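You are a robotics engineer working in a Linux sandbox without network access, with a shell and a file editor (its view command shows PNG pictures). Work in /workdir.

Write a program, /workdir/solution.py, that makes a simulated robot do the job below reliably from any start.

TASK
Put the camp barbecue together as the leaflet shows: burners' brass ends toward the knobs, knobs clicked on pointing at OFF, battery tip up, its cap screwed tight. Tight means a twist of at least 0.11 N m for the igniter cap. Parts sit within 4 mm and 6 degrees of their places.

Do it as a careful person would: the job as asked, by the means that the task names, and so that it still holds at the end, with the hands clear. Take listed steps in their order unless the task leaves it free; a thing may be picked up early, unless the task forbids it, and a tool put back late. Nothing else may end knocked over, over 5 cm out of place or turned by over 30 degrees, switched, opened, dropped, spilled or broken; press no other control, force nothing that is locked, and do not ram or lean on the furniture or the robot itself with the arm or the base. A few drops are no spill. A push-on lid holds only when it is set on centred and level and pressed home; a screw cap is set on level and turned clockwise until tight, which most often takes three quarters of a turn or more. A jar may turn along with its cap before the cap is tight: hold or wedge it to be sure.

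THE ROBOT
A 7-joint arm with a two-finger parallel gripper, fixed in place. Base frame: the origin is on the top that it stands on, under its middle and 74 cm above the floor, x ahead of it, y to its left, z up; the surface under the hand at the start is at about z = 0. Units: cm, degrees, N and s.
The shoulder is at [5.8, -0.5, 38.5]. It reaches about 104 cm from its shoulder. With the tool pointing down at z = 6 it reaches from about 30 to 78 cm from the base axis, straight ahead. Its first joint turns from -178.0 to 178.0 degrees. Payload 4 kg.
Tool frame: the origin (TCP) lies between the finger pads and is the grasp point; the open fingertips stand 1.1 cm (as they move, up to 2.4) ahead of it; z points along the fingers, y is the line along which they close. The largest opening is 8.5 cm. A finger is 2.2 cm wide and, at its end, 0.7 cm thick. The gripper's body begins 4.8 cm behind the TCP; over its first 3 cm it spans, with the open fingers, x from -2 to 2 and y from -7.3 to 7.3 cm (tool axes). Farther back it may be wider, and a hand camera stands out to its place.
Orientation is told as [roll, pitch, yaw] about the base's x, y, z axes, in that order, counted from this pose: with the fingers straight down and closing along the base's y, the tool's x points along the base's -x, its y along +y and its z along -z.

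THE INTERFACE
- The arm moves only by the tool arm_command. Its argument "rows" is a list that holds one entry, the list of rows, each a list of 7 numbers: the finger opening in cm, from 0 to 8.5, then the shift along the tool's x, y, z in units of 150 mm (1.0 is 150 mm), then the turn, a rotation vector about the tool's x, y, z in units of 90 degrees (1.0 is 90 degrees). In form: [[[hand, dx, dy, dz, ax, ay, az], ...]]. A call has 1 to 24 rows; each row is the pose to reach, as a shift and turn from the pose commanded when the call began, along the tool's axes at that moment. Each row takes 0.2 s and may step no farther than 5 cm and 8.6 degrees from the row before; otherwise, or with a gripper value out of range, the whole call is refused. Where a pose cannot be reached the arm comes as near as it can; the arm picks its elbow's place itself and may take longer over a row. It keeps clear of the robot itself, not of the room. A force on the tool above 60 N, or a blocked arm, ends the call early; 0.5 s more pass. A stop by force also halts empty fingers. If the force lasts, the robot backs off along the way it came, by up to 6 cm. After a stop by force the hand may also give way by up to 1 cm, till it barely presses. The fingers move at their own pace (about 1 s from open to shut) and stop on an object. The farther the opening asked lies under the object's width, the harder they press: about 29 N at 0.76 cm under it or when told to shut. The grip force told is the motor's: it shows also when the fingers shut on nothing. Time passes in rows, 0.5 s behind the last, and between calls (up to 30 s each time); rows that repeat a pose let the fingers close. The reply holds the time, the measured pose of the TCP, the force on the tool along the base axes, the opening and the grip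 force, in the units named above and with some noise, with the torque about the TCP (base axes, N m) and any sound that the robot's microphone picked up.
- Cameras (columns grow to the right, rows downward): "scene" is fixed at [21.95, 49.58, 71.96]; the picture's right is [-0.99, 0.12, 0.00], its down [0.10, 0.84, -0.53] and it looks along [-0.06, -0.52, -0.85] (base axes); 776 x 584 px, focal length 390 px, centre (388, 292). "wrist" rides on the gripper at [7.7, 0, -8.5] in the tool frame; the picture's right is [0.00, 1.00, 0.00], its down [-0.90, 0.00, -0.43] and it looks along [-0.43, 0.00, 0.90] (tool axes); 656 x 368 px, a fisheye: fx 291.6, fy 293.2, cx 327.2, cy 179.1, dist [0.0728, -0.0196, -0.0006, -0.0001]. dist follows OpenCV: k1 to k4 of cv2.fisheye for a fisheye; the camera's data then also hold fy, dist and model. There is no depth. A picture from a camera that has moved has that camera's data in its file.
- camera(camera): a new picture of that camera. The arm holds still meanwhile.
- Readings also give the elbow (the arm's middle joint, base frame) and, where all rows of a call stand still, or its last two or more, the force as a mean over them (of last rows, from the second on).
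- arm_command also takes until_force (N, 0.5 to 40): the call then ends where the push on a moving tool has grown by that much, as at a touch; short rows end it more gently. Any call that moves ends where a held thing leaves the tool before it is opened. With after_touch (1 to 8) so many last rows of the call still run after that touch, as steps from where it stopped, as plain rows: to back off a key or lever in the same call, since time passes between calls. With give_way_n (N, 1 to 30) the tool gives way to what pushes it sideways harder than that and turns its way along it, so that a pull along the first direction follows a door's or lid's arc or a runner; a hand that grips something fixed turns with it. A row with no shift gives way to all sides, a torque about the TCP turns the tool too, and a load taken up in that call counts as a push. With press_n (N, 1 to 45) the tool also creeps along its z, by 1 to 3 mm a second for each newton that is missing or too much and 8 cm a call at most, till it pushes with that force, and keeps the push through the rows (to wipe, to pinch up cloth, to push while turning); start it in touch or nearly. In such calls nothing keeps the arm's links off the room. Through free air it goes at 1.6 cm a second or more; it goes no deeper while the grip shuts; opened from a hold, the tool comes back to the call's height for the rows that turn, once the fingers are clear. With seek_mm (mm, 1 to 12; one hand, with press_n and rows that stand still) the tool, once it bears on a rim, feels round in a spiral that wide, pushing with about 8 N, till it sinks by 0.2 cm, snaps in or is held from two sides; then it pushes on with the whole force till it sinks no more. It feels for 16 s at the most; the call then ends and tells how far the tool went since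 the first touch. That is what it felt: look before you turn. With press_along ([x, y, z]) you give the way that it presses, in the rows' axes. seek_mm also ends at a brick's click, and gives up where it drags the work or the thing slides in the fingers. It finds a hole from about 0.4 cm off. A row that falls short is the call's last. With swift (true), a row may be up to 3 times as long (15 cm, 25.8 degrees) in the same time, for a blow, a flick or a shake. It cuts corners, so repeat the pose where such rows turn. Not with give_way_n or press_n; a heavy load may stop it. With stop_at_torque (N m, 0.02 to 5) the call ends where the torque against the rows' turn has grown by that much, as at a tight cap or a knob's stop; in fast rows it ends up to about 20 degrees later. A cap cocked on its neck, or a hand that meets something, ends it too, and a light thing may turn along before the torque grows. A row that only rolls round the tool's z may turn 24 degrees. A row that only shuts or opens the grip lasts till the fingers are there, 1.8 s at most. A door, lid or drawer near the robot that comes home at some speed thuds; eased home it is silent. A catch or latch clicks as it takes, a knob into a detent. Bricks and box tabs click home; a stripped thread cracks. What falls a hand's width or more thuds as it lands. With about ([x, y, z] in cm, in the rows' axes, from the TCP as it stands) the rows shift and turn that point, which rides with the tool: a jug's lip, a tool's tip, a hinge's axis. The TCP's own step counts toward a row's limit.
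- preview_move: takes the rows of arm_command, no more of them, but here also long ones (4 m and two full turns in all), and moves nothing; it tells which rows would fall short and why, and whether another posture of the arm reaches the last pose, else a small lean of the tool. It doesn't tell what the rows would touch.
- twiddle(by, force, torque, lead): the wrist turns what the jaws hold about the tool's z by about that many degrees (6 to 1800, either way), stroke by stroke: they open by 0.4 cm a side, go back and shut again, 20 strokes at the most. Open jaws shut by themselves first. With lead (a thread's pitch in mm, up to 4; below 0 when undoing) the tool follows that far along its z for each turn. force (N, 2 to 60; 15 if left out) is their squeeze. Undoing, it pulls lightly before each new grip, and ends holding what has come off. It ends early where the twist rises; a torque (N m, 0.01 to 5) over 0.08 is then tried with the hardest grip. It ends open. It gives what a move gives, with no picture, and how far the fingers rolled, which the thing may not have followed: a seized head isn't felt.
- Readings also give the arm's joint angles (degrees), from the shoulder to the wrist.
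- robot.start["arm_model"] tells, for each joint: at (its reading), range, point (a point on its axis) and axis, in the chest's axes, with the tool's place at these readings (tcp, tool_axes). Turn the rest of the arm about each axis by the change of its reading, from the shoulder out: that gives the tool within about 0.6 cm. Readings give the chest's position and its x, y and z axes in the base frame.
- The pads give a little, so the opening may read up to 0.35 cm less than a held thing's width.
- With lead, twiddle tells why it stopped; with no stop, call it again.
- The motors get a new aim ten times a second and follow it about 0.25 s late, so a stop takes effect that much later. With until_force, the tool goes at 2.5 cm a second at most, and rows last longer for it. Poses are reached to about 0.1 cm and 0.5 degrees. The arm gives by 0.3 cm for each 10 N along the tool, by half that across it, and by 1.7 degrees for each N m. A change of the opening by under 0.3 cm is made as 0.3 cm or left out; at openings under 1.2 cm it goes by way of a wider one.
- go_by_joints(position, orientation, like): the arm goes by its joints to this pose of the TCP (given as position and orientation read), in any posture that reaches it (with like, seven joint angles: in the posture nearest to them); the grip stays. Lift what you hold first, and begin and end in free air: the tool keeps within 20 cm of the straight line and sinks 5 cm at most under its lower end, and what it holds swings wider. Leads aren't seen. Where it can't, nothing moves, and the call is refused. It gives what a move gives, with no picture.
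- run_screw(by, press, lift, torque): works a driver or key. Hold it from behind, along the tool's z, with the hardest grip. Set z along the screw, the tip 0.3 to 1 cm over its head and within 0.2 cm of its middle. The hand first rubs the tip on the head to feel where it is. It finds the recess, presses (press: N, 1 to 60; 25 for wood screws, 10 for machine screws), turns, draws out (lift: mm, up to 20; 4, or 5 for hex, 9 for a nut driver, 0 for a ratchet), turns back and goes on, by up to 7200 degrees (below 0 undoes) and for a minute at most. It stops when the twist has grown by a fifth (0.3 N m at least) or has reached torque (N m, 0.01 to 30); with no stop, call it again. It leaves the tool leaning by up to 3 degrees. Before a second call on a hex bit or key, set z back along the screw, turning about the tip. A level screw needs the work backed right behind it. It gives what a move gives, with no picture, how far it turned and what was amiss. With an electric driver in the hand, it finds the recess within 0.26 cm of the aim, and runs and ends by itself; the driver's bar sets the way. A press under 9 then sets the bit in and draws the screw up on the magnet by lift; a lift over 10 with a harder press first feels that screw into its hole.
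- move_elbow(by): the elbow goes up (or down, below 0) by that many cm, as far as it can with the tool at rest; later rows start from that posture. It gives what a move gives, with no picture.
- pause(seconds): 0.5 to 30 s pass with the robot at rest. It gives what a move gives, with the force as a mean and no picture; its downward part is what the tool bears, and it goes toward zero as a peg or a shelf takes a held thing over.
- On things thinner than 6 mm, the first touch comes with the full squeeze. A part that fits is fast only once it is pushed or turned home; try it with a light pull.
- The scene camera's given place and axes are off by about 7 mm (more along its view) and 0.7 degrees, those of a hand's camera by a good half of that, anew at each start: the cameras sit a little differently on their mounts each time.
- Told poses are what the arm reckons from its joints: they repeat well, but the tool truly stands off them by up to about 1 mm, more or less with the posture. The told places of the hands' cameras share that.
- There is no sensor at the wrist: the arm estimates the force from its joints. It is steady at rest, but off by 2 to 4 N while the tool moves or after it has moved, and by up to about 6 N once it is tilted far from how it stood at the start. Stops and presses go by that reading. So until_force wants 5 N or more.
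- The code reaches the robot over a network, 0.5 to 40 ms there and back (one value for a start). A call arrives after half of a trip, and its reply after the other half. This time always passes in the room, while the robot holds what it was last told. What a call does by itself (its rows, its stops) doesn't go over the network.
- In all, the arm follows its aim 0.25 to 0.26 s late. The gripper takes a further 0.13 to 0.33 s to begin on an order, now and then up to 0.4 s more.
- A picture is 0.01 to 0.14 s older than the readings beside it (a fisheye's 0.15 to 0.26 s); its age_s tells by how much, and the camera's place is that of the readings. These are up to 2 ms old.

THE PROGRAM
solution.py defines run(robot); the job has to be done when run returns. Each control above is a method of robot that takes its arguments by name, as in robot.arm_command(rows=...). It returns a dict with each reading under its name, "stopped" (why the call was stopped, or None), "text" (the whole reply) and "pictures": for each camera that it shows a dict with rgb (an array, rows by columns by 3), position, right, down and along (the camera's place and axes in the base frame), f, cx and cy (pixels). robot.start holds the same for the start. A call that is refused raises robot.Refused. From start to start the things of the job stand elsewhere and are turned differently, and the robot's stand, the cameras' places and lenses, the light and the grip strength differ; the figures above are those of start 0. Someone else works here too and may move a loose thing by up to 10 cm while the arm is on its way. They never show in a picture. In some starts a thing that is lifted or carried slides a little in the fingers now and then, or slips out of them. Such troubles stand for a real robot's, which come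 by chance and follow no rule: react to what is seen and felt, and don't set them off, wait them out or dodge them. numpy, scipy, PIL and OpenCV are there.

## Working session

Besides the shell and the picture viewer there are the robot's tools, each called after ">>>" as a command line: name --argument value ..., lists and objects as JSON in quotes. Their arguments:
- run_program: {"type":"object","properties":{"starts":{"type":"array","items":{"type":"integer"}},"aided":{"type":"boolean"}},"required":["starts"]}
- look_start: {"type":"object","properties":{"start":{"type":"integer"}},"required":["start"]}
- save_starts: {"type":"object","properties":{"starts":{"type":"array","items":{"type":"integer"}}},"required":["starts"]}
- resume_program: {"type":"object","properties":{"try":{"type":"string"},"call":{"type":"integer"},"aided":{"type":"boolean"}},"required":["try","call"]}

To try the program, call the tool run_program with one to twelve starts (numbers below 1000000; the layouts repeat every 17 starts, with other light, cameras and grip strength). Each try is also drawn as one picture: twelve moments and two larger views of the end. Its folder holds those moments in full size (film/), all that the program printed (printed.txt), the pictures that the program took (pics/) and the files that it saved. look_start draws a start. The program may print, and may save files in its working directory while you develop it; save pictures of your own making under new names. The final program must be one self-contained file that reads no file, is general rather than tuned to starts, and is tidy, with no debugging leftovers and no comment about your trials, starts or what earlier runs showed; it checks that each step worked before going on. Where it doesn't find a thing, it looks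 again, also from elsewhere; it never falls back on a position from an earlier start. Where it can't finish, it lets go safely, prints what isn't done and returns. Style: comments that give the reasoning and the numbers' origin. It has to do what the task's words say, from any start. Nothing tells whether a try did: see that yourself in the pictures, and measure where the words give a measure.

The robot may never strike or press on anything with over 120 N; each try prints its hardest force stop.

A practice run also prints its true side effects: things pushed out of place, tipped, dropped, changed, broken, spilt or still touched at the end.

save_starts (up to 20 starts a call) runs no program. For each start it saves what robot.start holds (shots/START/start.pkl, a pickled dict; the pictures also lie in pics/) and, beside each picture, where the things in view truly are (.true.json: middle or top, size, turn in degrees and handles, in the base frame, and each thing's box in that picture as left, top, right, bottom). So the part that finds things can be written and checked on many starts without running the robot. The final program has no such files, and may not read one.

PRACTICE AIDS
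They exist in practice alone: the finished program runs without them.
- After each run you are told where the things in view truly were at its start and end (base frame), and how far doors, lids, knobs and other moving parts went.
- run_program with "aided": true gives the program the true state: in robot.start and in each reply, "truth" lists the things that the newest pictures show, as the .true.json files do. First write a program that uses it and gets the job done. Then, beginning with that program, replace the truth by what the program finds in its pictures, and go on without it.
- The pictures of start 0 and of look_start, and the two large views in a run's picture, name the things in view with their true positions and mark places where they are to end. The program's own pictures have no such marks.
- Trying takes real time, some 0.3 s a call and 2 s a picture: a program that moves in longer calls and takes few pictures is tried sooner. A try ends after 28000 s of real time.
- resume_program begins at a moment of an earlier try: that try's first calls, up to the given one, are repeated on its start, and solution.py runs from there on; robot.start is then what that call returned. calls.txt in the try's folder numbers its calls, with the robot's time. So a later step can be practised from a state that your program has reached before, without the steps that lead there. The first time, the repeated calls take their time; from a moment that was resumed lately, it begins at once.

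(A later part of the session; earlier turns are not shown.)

```bash
cd /workdir; cat > base.py <<'EOF'
import numpy as np, cv2, pickle
from scipy.spatial.transform import Rotation as Rot
R0=np.diag([-1.,1.,-1.])
def rz(a): return Rot.from_euler('z',a,degrees=True).as_matrix()
def ry(a): return Rot.from_euler('y',a,degrees=True).as_matrix()
def rx(a): return Rot.from_euler('x',a,degrees=True).as_matrix()
def ori2R(o): return Rot.from_euler('xyz',o,degrees=True).as_matrix()@R0
def R2ori(R): return Rot.from_matrix(R@R0.T).as_euler('xyz',degrees=True)
def down(yaw,pitch=0): return rz(yaw)@ry(pitch)@R0
class Arm:
    def __init__(s,robot):
        s.r=robot; s.take(robot.start); s.hand=8.5; s.n=0
    def take(s,o):
        s.o=o
        if 'position' in o:
            s.p=np.array(o['position'],float); s.R=ori2R(o['orientation']); s.q=np.array(o['joint angles'])
        return o
    def rows(s,p,R,hand,step=4.5,astep=8):
        d=s.R.T@(np.array(p,float)-s.p); rv=Rot.from_matrix(s.R.T@R).as_rotvec(degrees=True)
        n=int(max(1,np.ceil(np.linalg.norm(d)/step),np.ceil(np.linalg.norm(rv)/astep)))
        return [[hand,*(d*k/n/15),*(rv*k/n/90)] for k in range(1,n+1)]
    def move(s,p,R=None,hand=None,step=4.5,**kw):
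        if R is None: R=s.R
        if hand is not None: s.hand=hand
        while True:
            rows=s.rows(p,R,s.hand,step)
            o=s.take(s.r.arm_command(rows=[[list(map(float,r)) for r in rows[:24]]],**kw))
            if len(rows)<=24 or o['stopped']: break
        print('move',np.round(p,2),'->',s.p,o['orientation'],o['stopped'],s.q,'F',o['wrist_force'],'w',o['width'])
        return o
    def grip(s,w,n=1):
        s.hand=w
        o=s.take(s.r.arm_command(rows=[[[w,0,0,0,0,0,0]]*n]))
        print('grip',w,o['width'],o['grip_force'])
        return o
    def snap(s,name,cam='wrist'):
        o=s.r.camera(camera=cam)
        pic=o['pictures'][cam]
        pickle.dump(dict(pic=pic,p=s.p,R=s.R,truth=o.get('truth')),open(name+'.pkl','wb'))
        return pic
EOF
cat base.py > solution.py; cat >> solution.py <<'EOF'
def run(robot):
    a=Arm(robot)
    tr=robot.start['truth']
    print(tr)
    b=[t for t in tr if t['name']=='camp barbecue'][0]
    c=np.array(b['centre']); c[2]=0; B=rz(b['yaw'])
    # leaflet
    o=a.move([55,-10,30],down(-60))
    print(o['text']); print(o.keys(), o['pictures'].keys())
    a.snap('l0')
    a.move([58,-22,22],down(-120,-30)); a.snap('l1')
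    a.move([55,-30,22],down(-135,-35)); a.snap('l2')
    a.move([55,-10,30],down(-60))
    a.move(c+[3,0,28],down(0)); a.snap('b0')
    a.move(c+[3,3,18],down(45)); a.snap('b1')
    o=robot.camera(camera='scene'); print(o['text'],o.keys())
    print(robot.preview_move(rows=[[[8.5,-3,0,1,0,0,0]]]))
EOF
```

```text
(no output)
```

>>> run_program --starts '[3]' --aided true

```text
start 3: the program ran to its end; ended at 9 s after 13 calls; force stops 0; side effects: none; picture: runs/003_start3/film.png
truly, at the start (base frame, cm): camp barbecue middle [47.1, 1.8, 5.5], turned 135.0 degrees; burner tube middle [39.9, 24.1, 0.8], turned 133.0 degrees; burner tube middle [37.7, 28.8, 0.8], turned 134.0 degrees; burner tube middle [30.8, 29.6, 0.8], turned 145.0 degrees; flame guard middle [21.9, 31.7, 1.1], turned 144.0 degrees; flame guard middle [6.8, 40.5, 1.1], turned 14.0 degrees; flame guard middle [17.7, 55.1, 1.1], turned 59.0 degrees; griddle plate middle [67.9, -10.4, 1.1], turned 132.0 degrees; grill grate middle [78.6, -23.6, 0.6], turned 134.0 degrees; grill grate middle [94.8, -29.7, 0.6], turned -19.0 degrees; igniter battery middle [26.5, 10.5, 2.5], turned 179.0 degrees; gas knob middle [69.4, 5.5, 1.4], turned 152.0 degrees; gas knob middle [63.4, 14.8, 1.4], turned 18.0 degrees; gas knob middle [55.6, 17.0, 1.4], turned 130.0 degrees; igniter cap middle [48.6, 23.7, 1.5], turned 124.0 degrees; leaflet middle [53.9, -41.7, 13.3], turned 138.0 degrees
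truly, at the end (base frame, cm): camp barbecue middle [47.1, 1.8, 5.5], turned 135.0 degrees; burner tube middle [39.9, 24.1, 0.8], turned 133.0 degrees; burner tube middle [37.7, 28.8, 0.8], turned 134.0 degrees; burner tube middle [30.8, 29.6, 0.8], turned 145.0 degrees; flame guard middle [21.9, 31.7, 1.1], turned 144.0 degrees; flame guard middle [6.8, 40.5, 1.1], turned 14.0 degrees; flame guard middle [17.7, 55.1, 1.1], turned 59.0 degrees; griddle plate middle [67.9, -10.4, 1.1], turned 132.0 degrees; grill grate middle [78.6, -23.6, 0.6], turned 134.0 degrees; grill grate middle [94.8, -29.7, 0.6], turned -19.0 degrees; igniter battery middle [26.5, 10.5, 2.5], turned 179.0 degrees; gas knob middle [69.4, 5.5, 1.4], turned 152.0 degrees; gas knob middle [63.4, 14.8, 1.4], turned 18.0 degrees; gas knob middle [55.6, 17.0, 1.4], turned 130.0 degrees; igniter cap middle [48.6, 23.7, 1.5], turned 124.0 degrees; battery block middle [30.0, 16.6, 1.1], turned 135.0 degrees
taken', 'truth', 'pictures'])
{'stopped': None, 'text': 'would fall short: row 1 (row 1: joint 4 at its end (1 is at the shoulder); short by 12.0 cm and 0.0 degrees; no clear posture reaches the last pose from here)', 'would fall short': 'row 1 (row 1: joint 4 at its end (1 is at the shoulder); short by 12.0 cm and 0.0 degrees; no clear posture reaches the last pose from here)', 'truth': [{'name': 'camp barbecue', 'centre': [47.1, 1.8, 5.5], 'size': [33.7, 26.4, 10.9], 'yaw': 135.0, 'tilt': 0, 'foot_top_z': [0.0, 10.9]}, {'name': 'burner tube', 'centre': [39.9, 24.1, 0.8], 'size': [2.2, 14.6, 1.6], 'yaw': 133.0, 'tilt': 0, 'foot_top_z': [0.0, 1.6]}, {'name': 'burner tube', 'centre': [37.7, 28.8, 0.8], 'size': [2.2, 14.6, 1.6], 'yaw': 134.0, 'tilt': 0, 'foot_top_z': [0.0, 1.6]}, {'name': 'burner tube',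 'centre': [30.8, 29.6, 0.8], 'size': [2.2, 14.6, 1.6], 'yaw': 145.0, 'tilt': 0, 'foot_top_z': [0.0, 1.6]}, {'name': 'flame guard', 'centre': [21.9, 31.7, 1.1], 'size': [4.4, 16.2, 2.1], 'yaw': 144.0, 'tilt': 0, 'foot_top_z': [0.0, 2.1]}, {'name': 'flame guard', 'centre': [6.8, 40.5, 1.1], 'size': [4.4, 16.2, 2.1], 'yaw': 14.0, 'tilt': 0, 'foot_top_z': [0.0, 2.1]}, {'name': 'flame guard', 'centre': [17.7, 55.1, 1.1], 'size': [4.4, 16.2, 2.1], 'yaw': 59.0, 'tilt': 0, 'foot_top_z': [0.0, 2.1]}, {'name': 'griddle plate', 'centre': [67.9, -10.4, 1.1], 'size': [8.8, 17.6, 2.2], 'yaw': 132.0, 'tilt': 0, 'foot_top_z': [0.0, 2.2]}, {'name': 'grill grate', 'centre': [78.6, -23.6, 0.6], 'size': [8.8, 17.6, 1.1], 'yaw': 134.0, 'tilt': 0, 'foot_top_z': [0.0, 1.1]}, {'name': 'grill grate', 'centre': [94.8, -29.7, 0.6], 'size': [8.8, 17.6, 1.1], 'yaw': -19.0, 'tilt': 0, 'foot_top_z': [0.0, 1.1]}, {'name': 'igniter battery', 'centre': [26.5, 10.5, 2.5], 'size': [1.4, 1.4, 5.0], 'yaw': 179.0, 'tilt': 0, 'foot_top_z': [0.0, 5.0]}, {'name': 'gas knob', 'centre': [69.4, 5.5, 1.4], 'size': [3.4, 3.4, 2.7], 'yaw': 152.0, 'tilt': 0, 'foot_top_z': [0.0, 2.7]}, {'name': 'gas knob', 'centre': [63.4, 14.8, 1.4], 'size': [3.4, 3.4, 2.7], 'yaw': 18.0, 'tilt': 0, 'foot_top_z': [0.0, 2.7]}, {'name': 'gas knob', 'centre': [55.6, 17.0, 1.4], 'size': [3.4, 3.4, 2.7], 'yaw': 130.0, 'tilt': 0, 'foot_top_z': [0.0, 2.7]}, {'name': 'igniter cap', 'centre': [48.6, 23.7, 1.5], 'size': [3.0, 3.0, 3.0], 'yaw': 124.0, 'tilt': 0, 'foot_top_z': [0.0, 3.0]}, {'name': 'battery block', 'centre': [30.0, 16.6, 1.1], 'size': [4.4, 4.4, 2.2], 'yaw': 135.0, 'tilt': 0, 'foot_top_z': [0.0, 2.2]}], 'pictures': {}}
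```

```bash
cd /workdir; ls -R runs/003_start3; cat runs/003_start3/calls.txt; grep -v "'name'" runs/003_start3/printed.txt | cut -c1-400
```

```text
runs/003_start3:
b0.pkl
b1.pkl
calls.txt
film
film.png
l0.pkl
l1.pkl
l2.pkl
pics
printed.txt
solution.py

runs/003_start3/film:
00_0s.png
01_0s.png
02_5s.png
03_5s.png
04_5s.png
05_5s.png
06_9s.png
07_9s.png
08_9s.png
09_9s.png
10_9s.png
11_9s.png

runs/003_start3/pics:
000_scene.json
000_scene.png
000_wrist.json
000_wrist.png
002_wrist.json
002_wrist.png
004_wrist.json
004_wrist.png
006_wrist.json
006_wrist.png
010_wrist.json
010_wrist.png
012_wrist.json
012_wrist.png
013_scene.json
013_scene.png
1 2.6 s arm_command
2 2.6 s camera
3 3.5 s arm_command
4 3.6 s camera
5 4.3 s arm_command
6 4.3 s camera
7 5.0 s arm_command
8 7.1 s arm_command
9 7.2 s camera
10 8.9 s arm_command
11 8.9 s camera
12 8.9 s camera
13 8.9 s preview_move
move [ 55 -10  30] -> [55.02 -9.95 29.96] [-0.2, -0.4, -59.9] None [  28.    69.9  106.6   86.4  -69.9  106.4 -175.5] F [-0.1, 0.4, -0.7] w 8.51
t: 2.6
position: [55.02, -9.95, 29.96]
orientation: [-0.2, -0.4, -59.9]
wrist_force: [-0.1, 0.4, -0.7]
torque: [-0.06, 0.05, 0.01]
width: 8.51
grip_force: 0.1
joint angles: [28.0, 69.9, 106.6, 86.4, -69.9, 106.4, -175.5]
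elbow: [41.7, 17.4, 52.41]
joints allow a turn about the tool's z of: [0.0, -360.0]
chest position: [-0.01, 0.0, 38.48]
chest axes: [[1.0, 0.0, 0.0], [0.0, 1.0, 0.0], [0.0, 0.0, 1.0]]
dict_keys(['stopped', 'text', 't', 'position', 'orientation', 'wrist_force', 'torque', 'width', 'grip_force', 'joint angles', 'elbow', "joints allow a turn about the tool's z of", 'chest position', 'chest axes', 'truth', 'pictures']) dict_keys([])
move [ 58 -22  22] -> [ 55.06 -10.83  29.43] [-0.9, -1.8, -63.3] None [  24.5   79.6  119.2   86.7  -79.   117.4 -175.2] F [1.1, 2.4, -0.1] w 8.51
move [ 55 -30  22] -> [ 55.   -10.91  29.44] [-0.9, -1.8, -63.8] None [  24.4   79.5  119.1   86.8  -78.9  117.4 -175.6] F [1.2, 2.1, 0.0] w 8.51
move [ 55 -10  30] -> [ 55.01 -10.01  29.96] [-0.1, -0.3, -59.9] None [  25.6   76.4  115.6   86.4  -76.6  115.4 -172.9] F [-0.6, 0.5, -2.2] w 8.51
move [50.1  1.8 28. ] -> [50.07  1.79 28.03] [0.1, -0.4, 0.0] None [  48.6   62.9  100.6  100.6  -61.7   94.3 -124.4] F [-1.3, 0.1, -0.8] w 8.51
move [50.1  4.8 18. ] -> [50.    4.82 17.93] [0.2, 0.1, 45.3] None [ 50.8  66.6  86.8 106.7 -68.1  80.8 -81.4] F [-0.5, 1.8, -0.4] w 8.51
taken dict_keys(['stopped', 'text', 'taken', 'truth', 'pictures'])
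```

View /workdir/runs/003_start3/film.png

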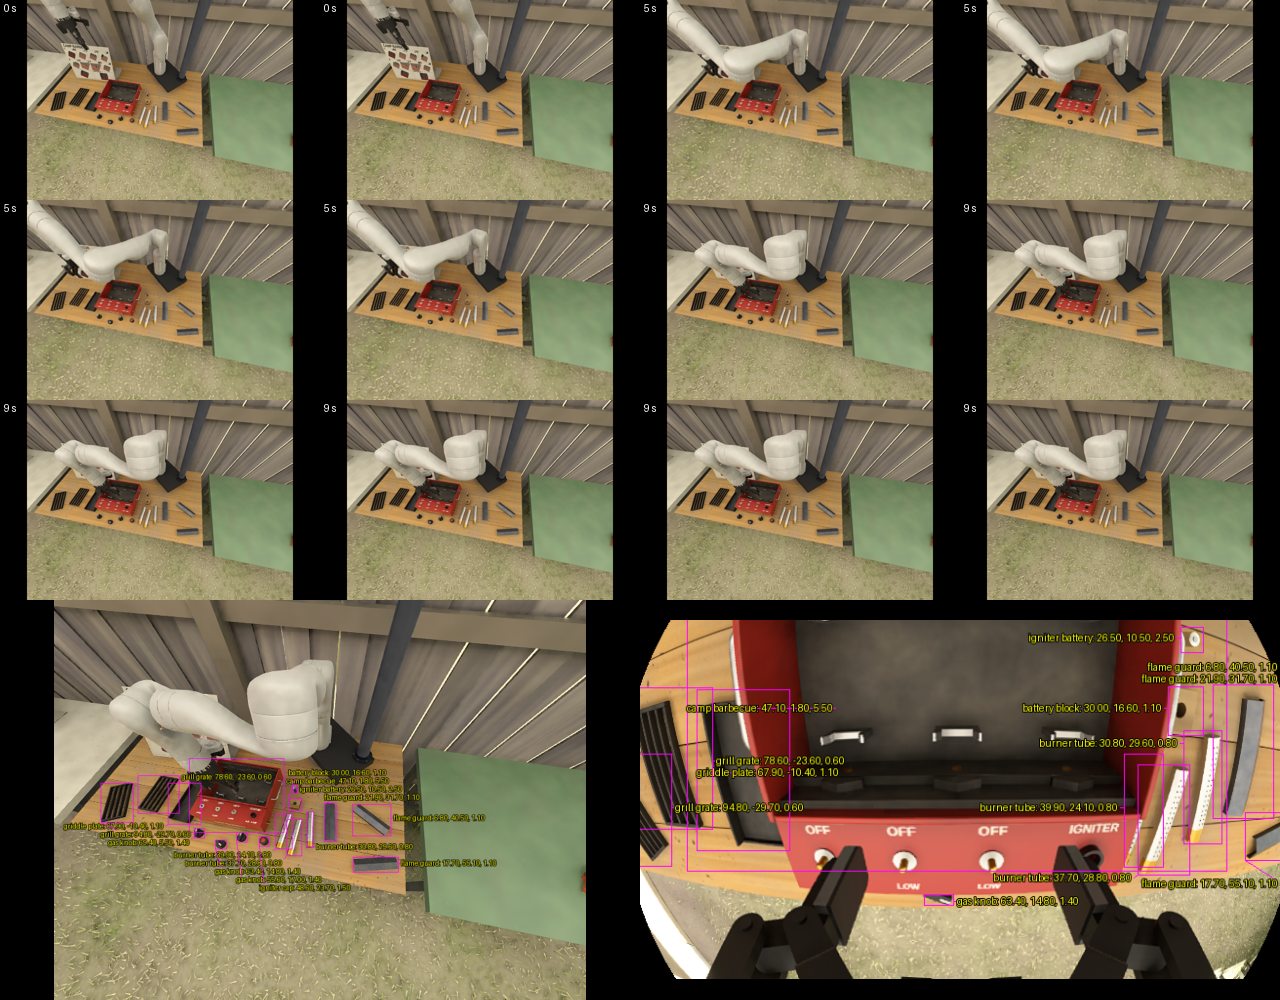

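```bash
cd /workdir; cat > view.py <<'EOF'
import sys,cv2,numpy as np
# view.py out scale cols files...
out,scale,cols=sys.argv[1],float(sys.argv[2]),int(sys.argv[3])
ims=[cv2.resize(cv2.imread(f),None,fx=scale,fy=scale,interpolation=cv2.INTER_CUBIC if scale>1 else cv2.INTER_AREA) for f in sys.argv[4:]]
H=max(i.shape[0] for i in ims);W=max(i.shape[1] for i in ims)
for i,f in zip(ims,sys.argv[4:]): cv2.putText(i,f.split('/')[-1][:-4],(4,14),0,.5,(0,255,255),1)
ims=[cv2.copyMakeBorder(i,0,H-i.shape[0],0,W-i.shape[1],cv2.BORDER_CONSTANT) for i in ims]
while len(ims)%cols: ims.append(ims[0]*0)
cv2.imwrite(out,np.vstack([np.hstack(ims[k:k+cols]) for k in range(0,len(ims),cols)]))
EOF
python3 view.py tmp/v.png 2 1 runs/003_start3/pics/00{2,6}_wrist.png runs/003_start3/pics/010_wrist.png
```

```text
(no output)
```

View /workdir/tmp/v.png

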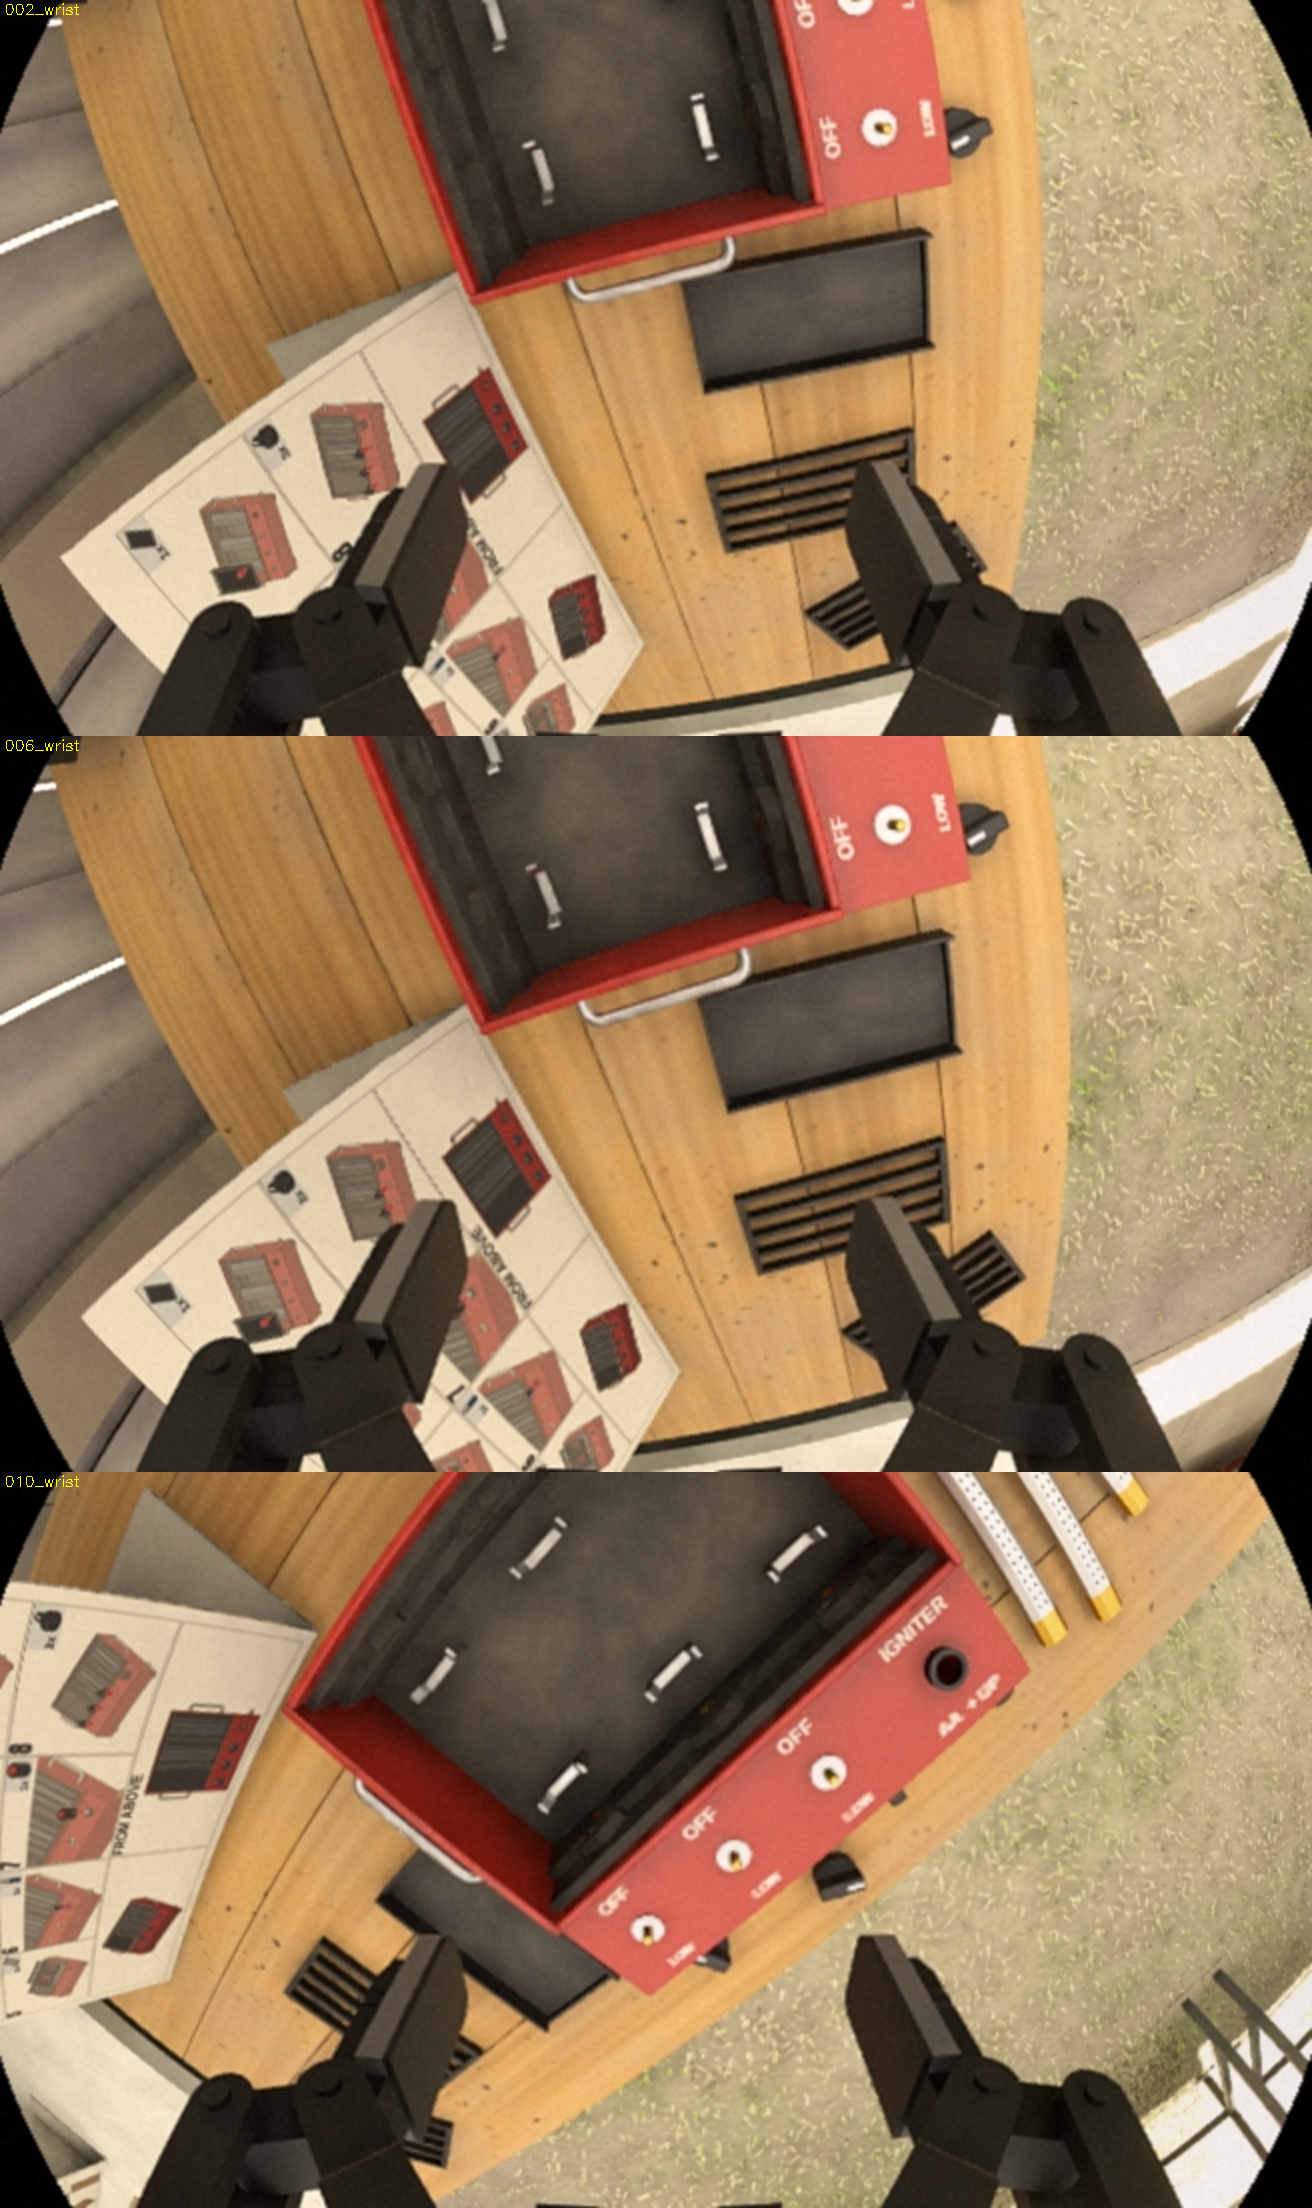

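```bash
cd /workdir; cat >> base.py <<'EOF'
class Kin:
    def __init__(s,start):
        m=start['arm_model']; s.at=np.array(m['at']); s.rng=np.array(m['range'])
        c=np.array(start['chest position']); 
        s.pt=np.array(m['point'])+c; s.ax=np.array(m['axis']); s.ax/=np.linalg.norm(s.ax,axis=1)[:,None]
        s.tcp=np.array(m['tcp'])+c; s.R=Rot.from_matrix(np.array(m['tool_axes']).T).as_matrix()
    def fk(s,q):
        R=np.eye(3);t=np.zeros(3);P=[];A=[]
        for i in range(7):
            P.append(R@s.pt[i]+t);A.append(R@s.ax[i])
            Ri=cv2.Rodrigues(s.ax[i]*np.radians(q[i]-s.at[i]))[0]
            t=t+R@(s.pt[i]-Ri@s.pt[i]);R=R@Ri
        return R@s.tcp+t,R@s.R,np.array(P),np.array(A)
    def ik(s,p,R,q0,fix=(2,),it=60):
        q=np.array(q0,float);free=[i for i in range(7) if i not in fix]
        for k in range(it):
            pp,RR,P,A=s.fk(q)
            e=np.r_[p-pp,20*cv2.Rodrigues(R@RR.T)[0].ravel()]
            if np.linalg.norm(e)<.01:break
            J=np.vstack([np.cross(A,pp-P).T,20*A.T])[:,free]
            dq=np.degrees(J.T@np.linalg.solve(J@J.T+1.0*np.eye(6),e))
            q[free]+=dq*min(1,20/np.abs(dq).max())
            q[6]=(q[6]+180)%360-180
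            q[:6]=np.clip(q[:6],s.rng[:6,0],s.rng[:6,1])
        return q,np.linalg.norm(e)
    def upright(s,p,R):
        az=np.degrees(np.arctan2(p[1],p[0]-6))
        yaw=np.degrees(np.arctan2(-R[0,1],R[1,1]))
        return s.ik(np.array(p,float),R,[az,35,0,85,0,60,(yaw-az)%360-180])
EOF
cat > t1.py <<'EOF'
from base import *
np.set_printoptions(precision=2,suppress=True,linewidth=150)
st=pickle.load(open('shots/3/start.pkl','rb'));k=Kin(st)
p,R,P,A=k.fk(np.zeros(7));print(p,R,P,A,sep='\n')
print(k.fk([50.8,66.6,86.8,106.7,-68.1,80.8,-81.4])[0])
for z in (1,8,15,25,35):
  for r in (18,22,26,30,40,50,60,70,74,78,80,82):
    q,e=k.upright([r,0,z],down(180));print(z,r,q,round(e,2))
for pitch in (0,10,20,30,40,50,60,70,80):
  for r in np.arange(70,115,.5):
    R=ry(-pitch)@down(180)
    q,e=k.upright([r,0,1],R)
    if e>.05 or q[3]<6:break
    qq=q
  print(pitch,r-.5,qq,R[:,2])
EOF
python3 t1.py
```

```text
[  6.     0.14 142.95]
[[-1. -0. -0.]
 [ 0. -1.  0.]
 [-0.  0.  1.]]
[[  5.99   0.    25.65]
 [  5.99  -0.54  38.48]
 [  5.99  -1.17  59.52]
 [  5.99  -0.54  80.56]
 [  5.99   0.1  101.41]
 [  5.99   0.11 112.  ]
 [  5.99   0.14 128.75]]
[[ 0.  0.  1.]
 [ 0.  1.  0.]
 [-0.  0. -1.]
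 [ 0.  1. -0.]
 [ 0. -0. -1.]
 [ 0.  1. -0.]
 [ 0. -0. -1.]]
[49.96  4.77 17.95]
1 18 [ -0.66  69.81   0.   145.     0.   -57.23   0.66] 22.86
1 22 [ -0.5   64.96   0.   145.     0.   -43.68   0.49] 14.7
1 26 [ -0.4   60.93   0.   145.     0.   -32.04   0.39] 6.76
1 30 [ -0.33  57.23   0.   143.98   0.01 -21.21   0.32] 0.0
1 40 [ -0.23  53.71   0.   126.12  -0.01   0.17   0.24] 0.0
1 50 [ -0.18  55.97   0.   107.13  -0.02  16.9    0.19] 0.0
1 60 [-0.15 61.72  0.   85.64 -0.01 32.64  0.15] 0.0
1 70 [-0.12 71.2   0.   58.53 -0.01 50.27  0.13] 0.0
1 74 [-0.12 76.89  0.   43.87 -0.01 59.23  0.12] 0.01
1 78 [-0.11 86.19  0.   21.08 -0.01 72.73  0.11] 0.0
1 80 [-0.11 96.89  0.    2.   -0.01 86.95  0.11] 5.77
1 82 [ -0.11 101.35   0.     2.    -0.01  94.89   0.11] 16.97
8 18 [ -0.66  35.54   0.   145.     0.   -23.8    0.66] 26.14
8 22 [ -0.5   40.29   0.   145.     0.   -20.76   0.49] 17.48
8 26 [ -0.4   41.53   0.   145.     0.01 -14.45   0.39] 9.01
8 30 [ -0.33  41.14   0.   145.     0.02  -6.7    0.31] 0.64
8 40 [ -0.23  41.86   0.   127.27  -0.02  10.87   0.25] 0.0
8 50 [ -0.18  46.63   0.   108.09  -0.01  25.28   0.19] 0.0
8 60 [-0.15 53.98  0.   86.57 -0.01 39.45  0.15] 0.0
8 70 [-0.12 64.52  0.   59.6  -0.01 55.88  0.13] 0.0
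8 74 [-0.12 70.48  0.   45.13 -0.01 64.38  0.12] 0.0
8 78 [-0.11 79.57  0.   23.58 -0.01 76.84  0.11] 0.01
8 80 [-0.11 90.62  0.    2.   -0.01 91.32  0.11] 3.77
8 82 [-0.11 95.83  0.    2.   -0.01 99.86  0.11] 15.79
15 18 [ -0.66   9.67   0.   145.    -0.01   7.68   0.67] 20.19
15 22 [ -0.5   17.75   0.   145.    -0.02   5.43   0.51] 13.53
15 26 [ -0.4   22.34   0.   145.    -0.02   7.31   0.42] 6.12
15 30 [ -0.33  24.68   0.   143.49  -0.01  11.83   0.34] 0.0
15 40 [ -0.23  30.52   0.   125.76  -0.01  23.72   0.24] 0.0
15 50 [ -0.18  37.99   0.   106.83  -0.01  35.18   0.19] 0.0
15 60 [-0.15 47.05  0.   85.36 -0.01 47.59  0.15] 0.0
15 70 [-0.12 58.85  0.   58.21 -0.01 62.94  0.13] 0.0
15 74 [-0.12 65.33  0.   43.4  -0.01 71.27  0.12] 0.0
15 78 [-0.11 75.43  0.   20.25 -0.01 84.32  0.11] 0.0
15 80 [-0.11 86.44  0.    2.   -0.01 98.41  0.11] 6.19
15 82 [ -0.11  92.17   0.     2.    -0.01 109.35   0.11] 19.18
25 18 [ -0.66 -12.54   0.   145.    -0.    42.02   0.67] 5.94
25 22 [ -0.5   -5.15   0.   145.    -0.    39.01   0.5 ] 1.24
25 26 [ -0.4    0.61   0.   140.9   -0.    38.49   0.4 ] 0.0
25 30 [ -0.33   5.71   0.   135.2   -0.    39.09   0.34] 0.0
25 40 [ -0.23  17.04   0.   119.36  -0.01  43.61   0.24] 0.0
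25 50 [ -0.18  27.72   0.   101.27  -0.01  51.     0.19] 0.0
25 60 [-0.15 39.04  0.   79.91 -0.01 61.05  0.15] 0.0
25 70 [-0.12 52.92  0.   51.63 -0.01 75.43  0.13] 0.01
25 74 [-0.12 60.75  0.   34.9  -0.01 84.34  0.12] 0.01
25 78 [ -0.11  77.76   0.     2.    -0.01 105.27   0.11] 4.27
25 80 [ -0.11  84.85   0.     2.    -0.01 117.     0.11] 18.19
25 82 [ -0.11  88.63   0.     2.    -0.02 117.     0.1 ] 23.53
35 18 [ -0.66 -24.6    0.   134.67  -0.    69.92   0.66] 0.0
35 22 [ -0.49 -17.68   0.   131.35  -0.    66.33   0.5 ] 0.0
35 26 [ -0.4  -11.29   0.   127.31  -0.    63.97   0.4 ] 0.0
35 30 [ -0.33  -5.34   0.   122.66  -0.    62.68   0.34] 0.0
35 40 [ -0.23   8.13   0.   108.69  -0.    63.17   0.24] 0.01
35 50 [-0.18 20.75  0.   91.45 -0.01 67.8   0.19] 0.0
35 60 [-0.15 33.9   0.   69.81 -0.01 76.28  0.15] 0.0
35 70 [-0.12 50.74  0.   37.74 -0.01 91.52  0.13] 0.0
35 74 [ -0.12  64.59   0.     7.98  -0.01 107.42   0.12] 0.0
35 78 [ -0.12  78.29   0.     2.    -0.02 117.     0.11] 16.35
35 80 [ -0.12  82.01   0.     2.    -0.02 117.     0.1 ] 21.61
35 82 [ -0.11  85.21   0.     2.    -0.02 117.     0.09] 26.38
0 79.0 [-0.11 91.26  0.    9.01 -0.01 79.72  0.11] [ 0.  0. -1.]
10 84.0 [-0.11 89.46  0.   14.14 -0.03 66.39  0.12] [ 0.17  0.   -0.98]
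20 89.5 [-0.11 93.68  0.    6.77 -0.05 59.53  0.13] [ 0.34  0.   -0.94]
30 94.0 [-0.11 94.67  0.    8.66 -0.08 46.66  0.15] [ 0.5   0.   -0.87]
40 98.0 [-0.11 98.19  0.    6.14 -0.13 35.66  0.19] [ 0.64  0.   -0.77]
50 100.5 [-0.11 97.77  0.   14.48 -0.29 17.75  0.35] [ 0.77  0.   -0.64]
60 102.5 [ -0.1  102.22   0.    12.39  -0.71   5.39   0.75] [ 0.87  0.   -0.5 ]
70 103.0 [ -0.12 106.02   0.    13.06   0.66  -9.08  -0.62] [ 0.94  0.   -0.34]
80 102.5 [ -0.12 113.25   0.     6.26   0.35 -19.5   -0.32] [ 0.98  0.   -0.17]
```

View /workdir/tmp/sc4.png

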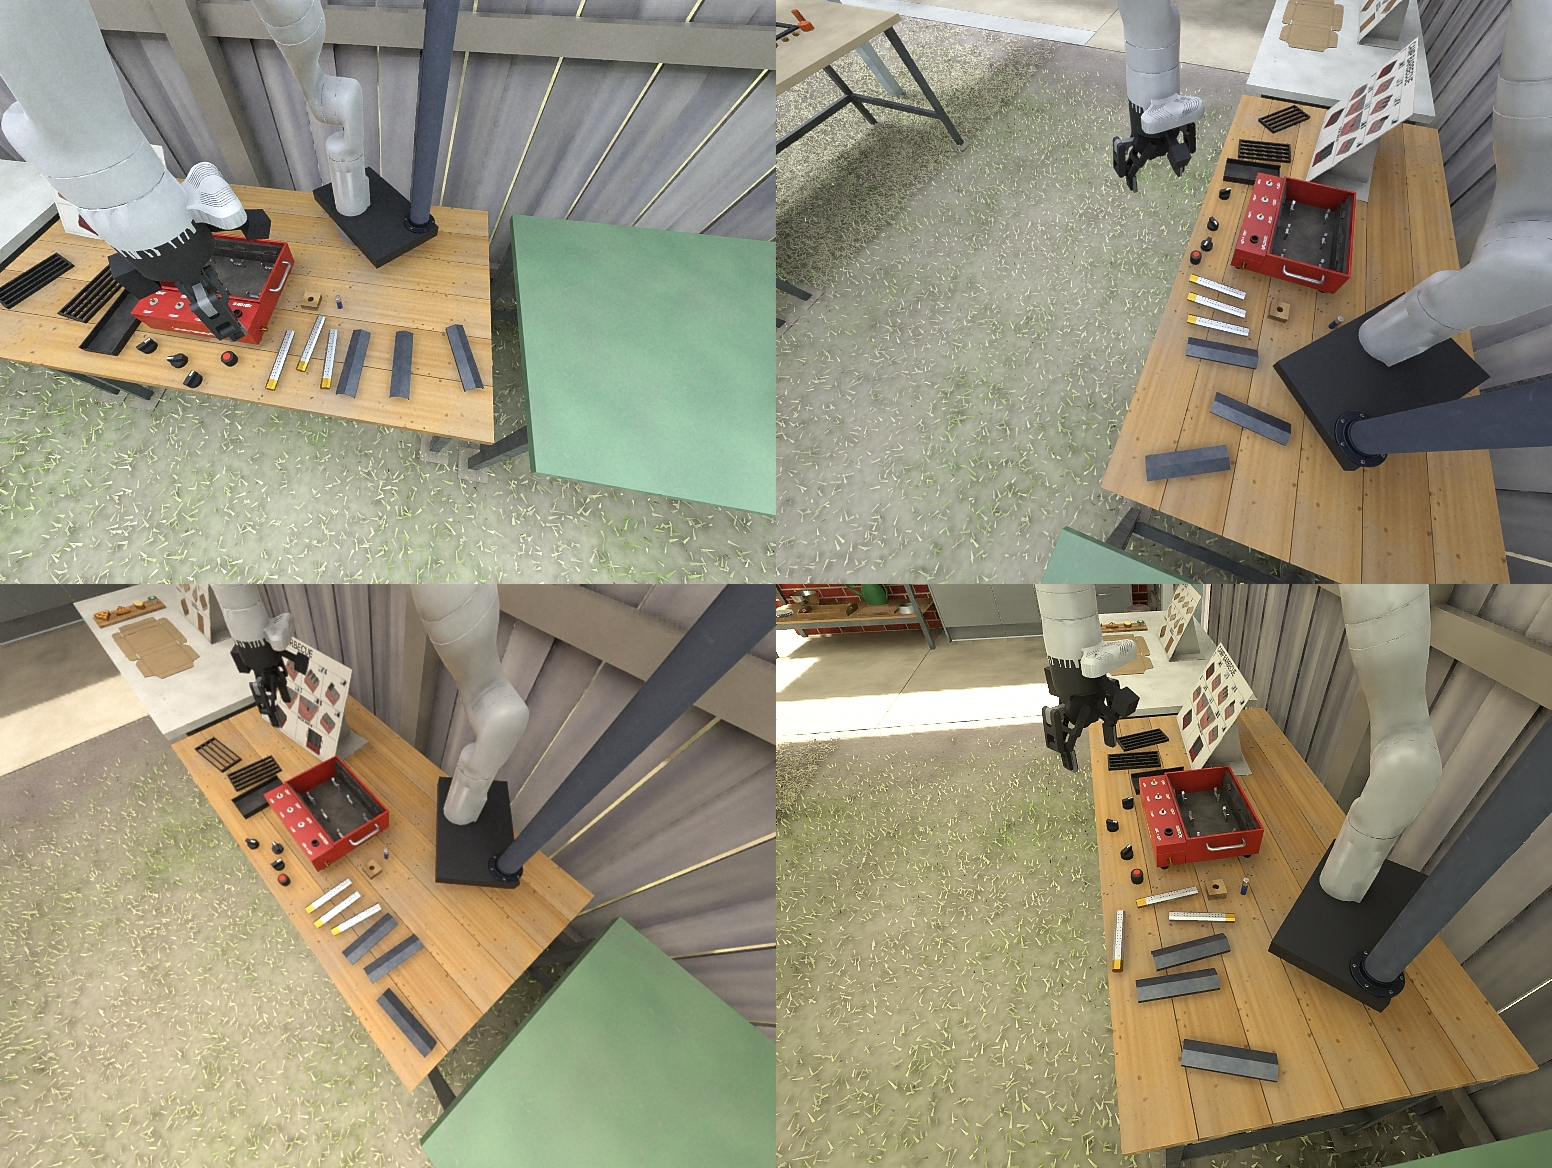

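```bash
cd /workdir; cat >> base.py <<'EOF'
def jgo(a,k,p,R):
    q,e=k.upright(p,R)
    try:
        o=a.take(a.r.go_by_joints(position=[float(x) for x in p],orientation=[float(x) for x in R2ori(R)],like=[float(x) for x in q]))
        print('jgo',np.round(p,1),np.round(q),round(e,2),'->',a.p,o['orientation'],a.q,o['stopped'],'t',o['t'])
    except a.r.Refused as ex:
        print('refused',np.round(p,1),np.round(q),e,ex)
CAMP=np.array([7.7,0,-8.5]); CAMR=np.array([[0,1,0],[-.903,0,-.43],[-.43,0,.903]]).T
def cam_pose(eye,target,up):
    al=np.array(target,float)-eye; al/=np.linalg.norm(al)
    dn=-np.array(up,float); dn=dn-al*(dn@al); dn/=np.linalg.norm(dn)
    Rc=np.c_[np.cross(dn,al),dn,al]
    R=Rot.from_matrix(Rc@CAMR.T).as_matrix()
    return eye-R@CAMP,R
EOF
cat base.py > solution.py; cat >> solution.py <<'EOF'
def run(robot):
    a=Arm(robot);k=Kin(robot.start)
    tr=robot.start['truth']
    l=[t for t in tr if t['name']=='leaflet'][0]
    c=np.array(l['centre']);L=rz(l['yaw'])
    n=-L[:,1]; u=L[:,0]
    jgo(a,k,[50,0,35],down(180))
    for i,(du,dz,dist) in enumerate([(0,14,30),(-10,20,19),(0,20,19),(10,20,19),(-10,14,21),(0,14,21),(10,14,21),(-10,6,23),(10,6,23)]):
        tgt=c+u*du+n*(6-dz*.3); tgt[2]=dz
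        eye=tgt+dist*(n*.75+np.array([0,0,.66]))
        p,R=cam_pose(eye,tgt-[0,0,2],[0,0,1])
        if i==0: jgo(a,k,p,R)
        else: a.move(p,R)
        a.move(p,R)
        a.snap(f'l{i}')
EOF
```

```text
(no output)
```

>>> run_program --starts '[1]' --aided true

```text
start 1: the program ran to its end; ended at 32 s after 28 calls; force stops 0; side effects: none; picture: runs/004_start1/film.png
truly, at the start (base frame, cm): camp barbecue middle [49.2, -3.7, 5.5], turned 132.0 degrees; burner tube middle [43.3, 20.1, 0.8], turned 142.0 degrees; burner tube middle [41.2, 25.3, 0.8], turned 134.0 degrees; burner tube middle [34.9, 25.9, 0.8], turned 131.0 degrees; flame guard middle [30.8, 31.6, 1.1], turned 137.0 degrees; flame guard middle [18.9, 36.0, 1.1], turned 105.0 degrees; flame guard middle [12.4, 46.0, 1.1], turned 128.0 degrees; griddle plate middle [75.4, -12.4, 1.1], turned 135.0 degrees; grill grate middle [84.2, -19.6, 0.6], turned 138.0 degrees; grill grate middle [95.5, -28.7, 0.6], turned -40.0 degrees; igniter battery middle [36.1, 11.3, 2.5], turned -150.0 degrees; gas knob middle [74.1, 4.6, 1.4], turned -33.0 degrees; gas knob middle [67.6, 10.2, 1.4], turned 131.0 degrees; gas knob middle [55.0, 16.2, 1.4], turned -27.0 degrees; igniter cap middle [61.6, 20.4, 1.5], turned 159.0 degrees; leaflet middle [71.7, -45.2, 13.3], turned 133.0 degrees
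truly, at the end (base frame, cm): camp barbecue middle [49.2, -3.7, 5.5], turned 132.0 degrees; burner tube middle [43.3, 20.1, 0.8], turned 142.0 degrees; burner tube middle [41.2, 25.3, 0.8], turned 134.0 degrees; burner tube middle [34.9, 25.9, 0.8], turned 131.0 degrees; flame guard middle [30.8, 31.6, 1.1], turned 137.0 degrees; flame guard middle [18.9, 36.0, 1.1], turned 105.0 degrees; flame guard middle [12.4, 46.0, 1.1], turned 128.0 degrees; griddle plate middle [75.4, -12.4, 1.1], turned 135.0 degrees; grill grate middle [84.2, -19.6, 0.6], turned 138.0 degrees; grill grate middle [95.5, -28.7, 0.6], turned -40.0 degrees; igniter battery middle [36.1, 11.3, 2.5], turned -150.0 degrees; gas knob middle [74.1, 4.6, 1.4], turned -33.0 degrees; gas knob middle [67.6, 10.2, 1.4], turned 131.0 degrees; gas knob middle [55.0, 16.2, 1.4], turned -27.0 degrees; igniter cap middle [61.6, 20.4, 1.5], turned 159.0 degrees; leaflet middle [71.7, -45.2, 13.3], turned 133.0 degrees
-20.12  28.02] [31.8, 42.7, 115.7] None [  3.   81.7  34.1   2.3  17.4 108.3 -66.9] F [-1.2, -0.5, -1.4] w 8.51
move [ 85.04 -46.43  22.39] -> [ 71.92 -20.35  27.93] [31.8, 43.0, 115.5] None [  2.8  81.9  34.2   2.1  17.5 108.4 -67.1] F [0.2, 0.8, -0.6] w 8.51
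move [ 85.04 -46.43  22.39] -> [ 71.95 -20.58  27.82] [31.5, 43.5, 114.9] None [  2.7  82.1  34.3   2.   17.6 108.2 -67.7] F [-1.4, 0.6, 0.2] w 8.51
move [ 78.22 -39.12  22.39] -> [ 71.95 -20.85  27.76] [31.5, 43.8, 114.7] None [  2.4  82.4  34.5   1.4  17.7 108.4 -67.8] F [-0.6, 0.1, 0.2] w 8.51
move [ 78.22 -39.12  22.39] -> [ 71.94 -21.05  27.65] [31.1, 44.3, 114.0] None [  2.3  82.5  34.5   1.7  17.8 108.1 -68.5] F [-0.3, -0.3, -0.4] w 8.51
move [ 71.4  -31.81  22.39] -> [ 71.77 -21.22  27.64] [31.3, 44.8, 113.7] None [  2.3  82.6  34.7   1.8  18.  108.3 -68.9] F [-0.8, -1.0, 0.6] w 8.51
move [ 71.4  -31.81  22.39] -> [ 71.73 -21.41  27.52] [31.0, 45.4, 112.8] None [  2.3  82.7  34.8   2.1  18.1 108.  -69.8] F [0.3, 0.1, -0.6] w 8.51
move [ 87.41 -44.23  17.74] -> [ 71.75 -21.61  27.42] [30.9, 45.7, 112.6] None [  2.1  83.   35.    1.6  18.2 108.1 -70. ] F [0.3, 0.0, -0.2] w 8.51
move [ 87.41 -44.23  17.74] -> [ 71.75 -21.85  27.33] [30.5, 46.2, 111.9] None [  1.9  83.2  35.1   1.6  18.3 108.  -70.6] F [-0.4, -0.3, 0.3] w 8.51
move [ 80.59 -36.91  17.74] -> [ 71.7  -22.02  27.15] [30.8, 46.6, 112.1] None [  2.2  83.1  35.2   2.5  18.5 107.4 -71. ] F [0.3, -1.2, 0.7] w 8.51
move [ 80.59 -36.91  17.74] -> [ 71.68 -22.23  27.09] [30.1, 46.8, 111.1] None [  1.8  83.3  35.2   1.9  18.4 107.6 -71.5] F [0.6, 0.2, 0.1] w 8.51
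move [ 73.77 -29.6   17.74] -> [ 71.59 -22.35  26.89] [30.2, 47.3, 110.7] None [  1.8  83.7  35.4   1.8  18.6 107.7 -72.1] F [0.0, 1.0, 0.9] w 8.51
move [ 73.77 -29.6   17.74] -> [ 71.51 -22.45  26.68] [29.8, 47.9, 109.8] None [  1.9  83.7  35.4   2.5  18.7 107.3 -73.1] F [-0.2, -0.9, 0.7] w 8.51
move [ 90.22 -41.61  11.09] -> [ 71.55 -22.65  26.59] [30.0, 48.4, 109.9] None [  2.   83.8  35.6   3.   18.9 106.9 -73.4] F [-1.5, 0.2, 1.4] w 8.51
move [ 90.22 -41.61  11.09] -> [ 71.55 -22.79  26.43] [29.2, 48.5, 108.9] None [  1.6  84.1  35.6   2.2  18.8 107.2 -73.9] F [-0.4, 0.0, 0.4] w 8.51
move [ 76.58 -26.98  11.09] -> [ 71.55 -22.84  26.16] [29.4, 49.0, 109.0] None [  1.9  84.1  35.7   3.1  19.  106.5 -74.5] F [0.3, 0.6, 1.2] w 8.51
move [ 76.58 -26.98  11.09] -> [ 71.48 -22.96  25.99] [28.9, 49.6, 108.1] None [  1.8  84.5  35.8   2.8  19.1 106.7 -75.3] F [-1.2, -0.1, -1.3] w 8.51
```

```bash
cd /workdir; cat base.py > solution.py; cat >> solution.py <<'EOF'
def run(robot):
    a=Arm(robot);k=Kin(robot.start)
    tr=robot.start['truth']
    l=[t for t in tr if t['name']=='leaflet'][0]
    c=np.array(l['centre']);L=rz(l['yaw'])
    n=-L[:,1]; u=L[:,0]
    jgo(a,k,[50,0,35],down(180))
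    a.grip(0.0)
    first=True
    for i,(du,dz,dist) in enumerate([(0,14,30),(-10,20,19),(0,20,19),(10,20,19),(-10,13,19),(0,13,19),(10,13,19),(-10,6,22),(10,6,22)]):
        tgt=c+u*du+n*(6-dz*.3); tgt[2]=dz
        eye=tgt+dist*(n*.82+np.array([0,0,.57]))
        p,R=cam_pose(eye,tgt+[0,0,3],[0,0,-1])
        q,e=k.upright(p,R); print(i,p,q,e)
        if e>.1: continue
        if first: jgo(a,k,p,R); first=False
        else: a.move(p,R)
        a.move(p,R)
        a.snap(f'l{i}')
EOF
```

```text
(no output)
```

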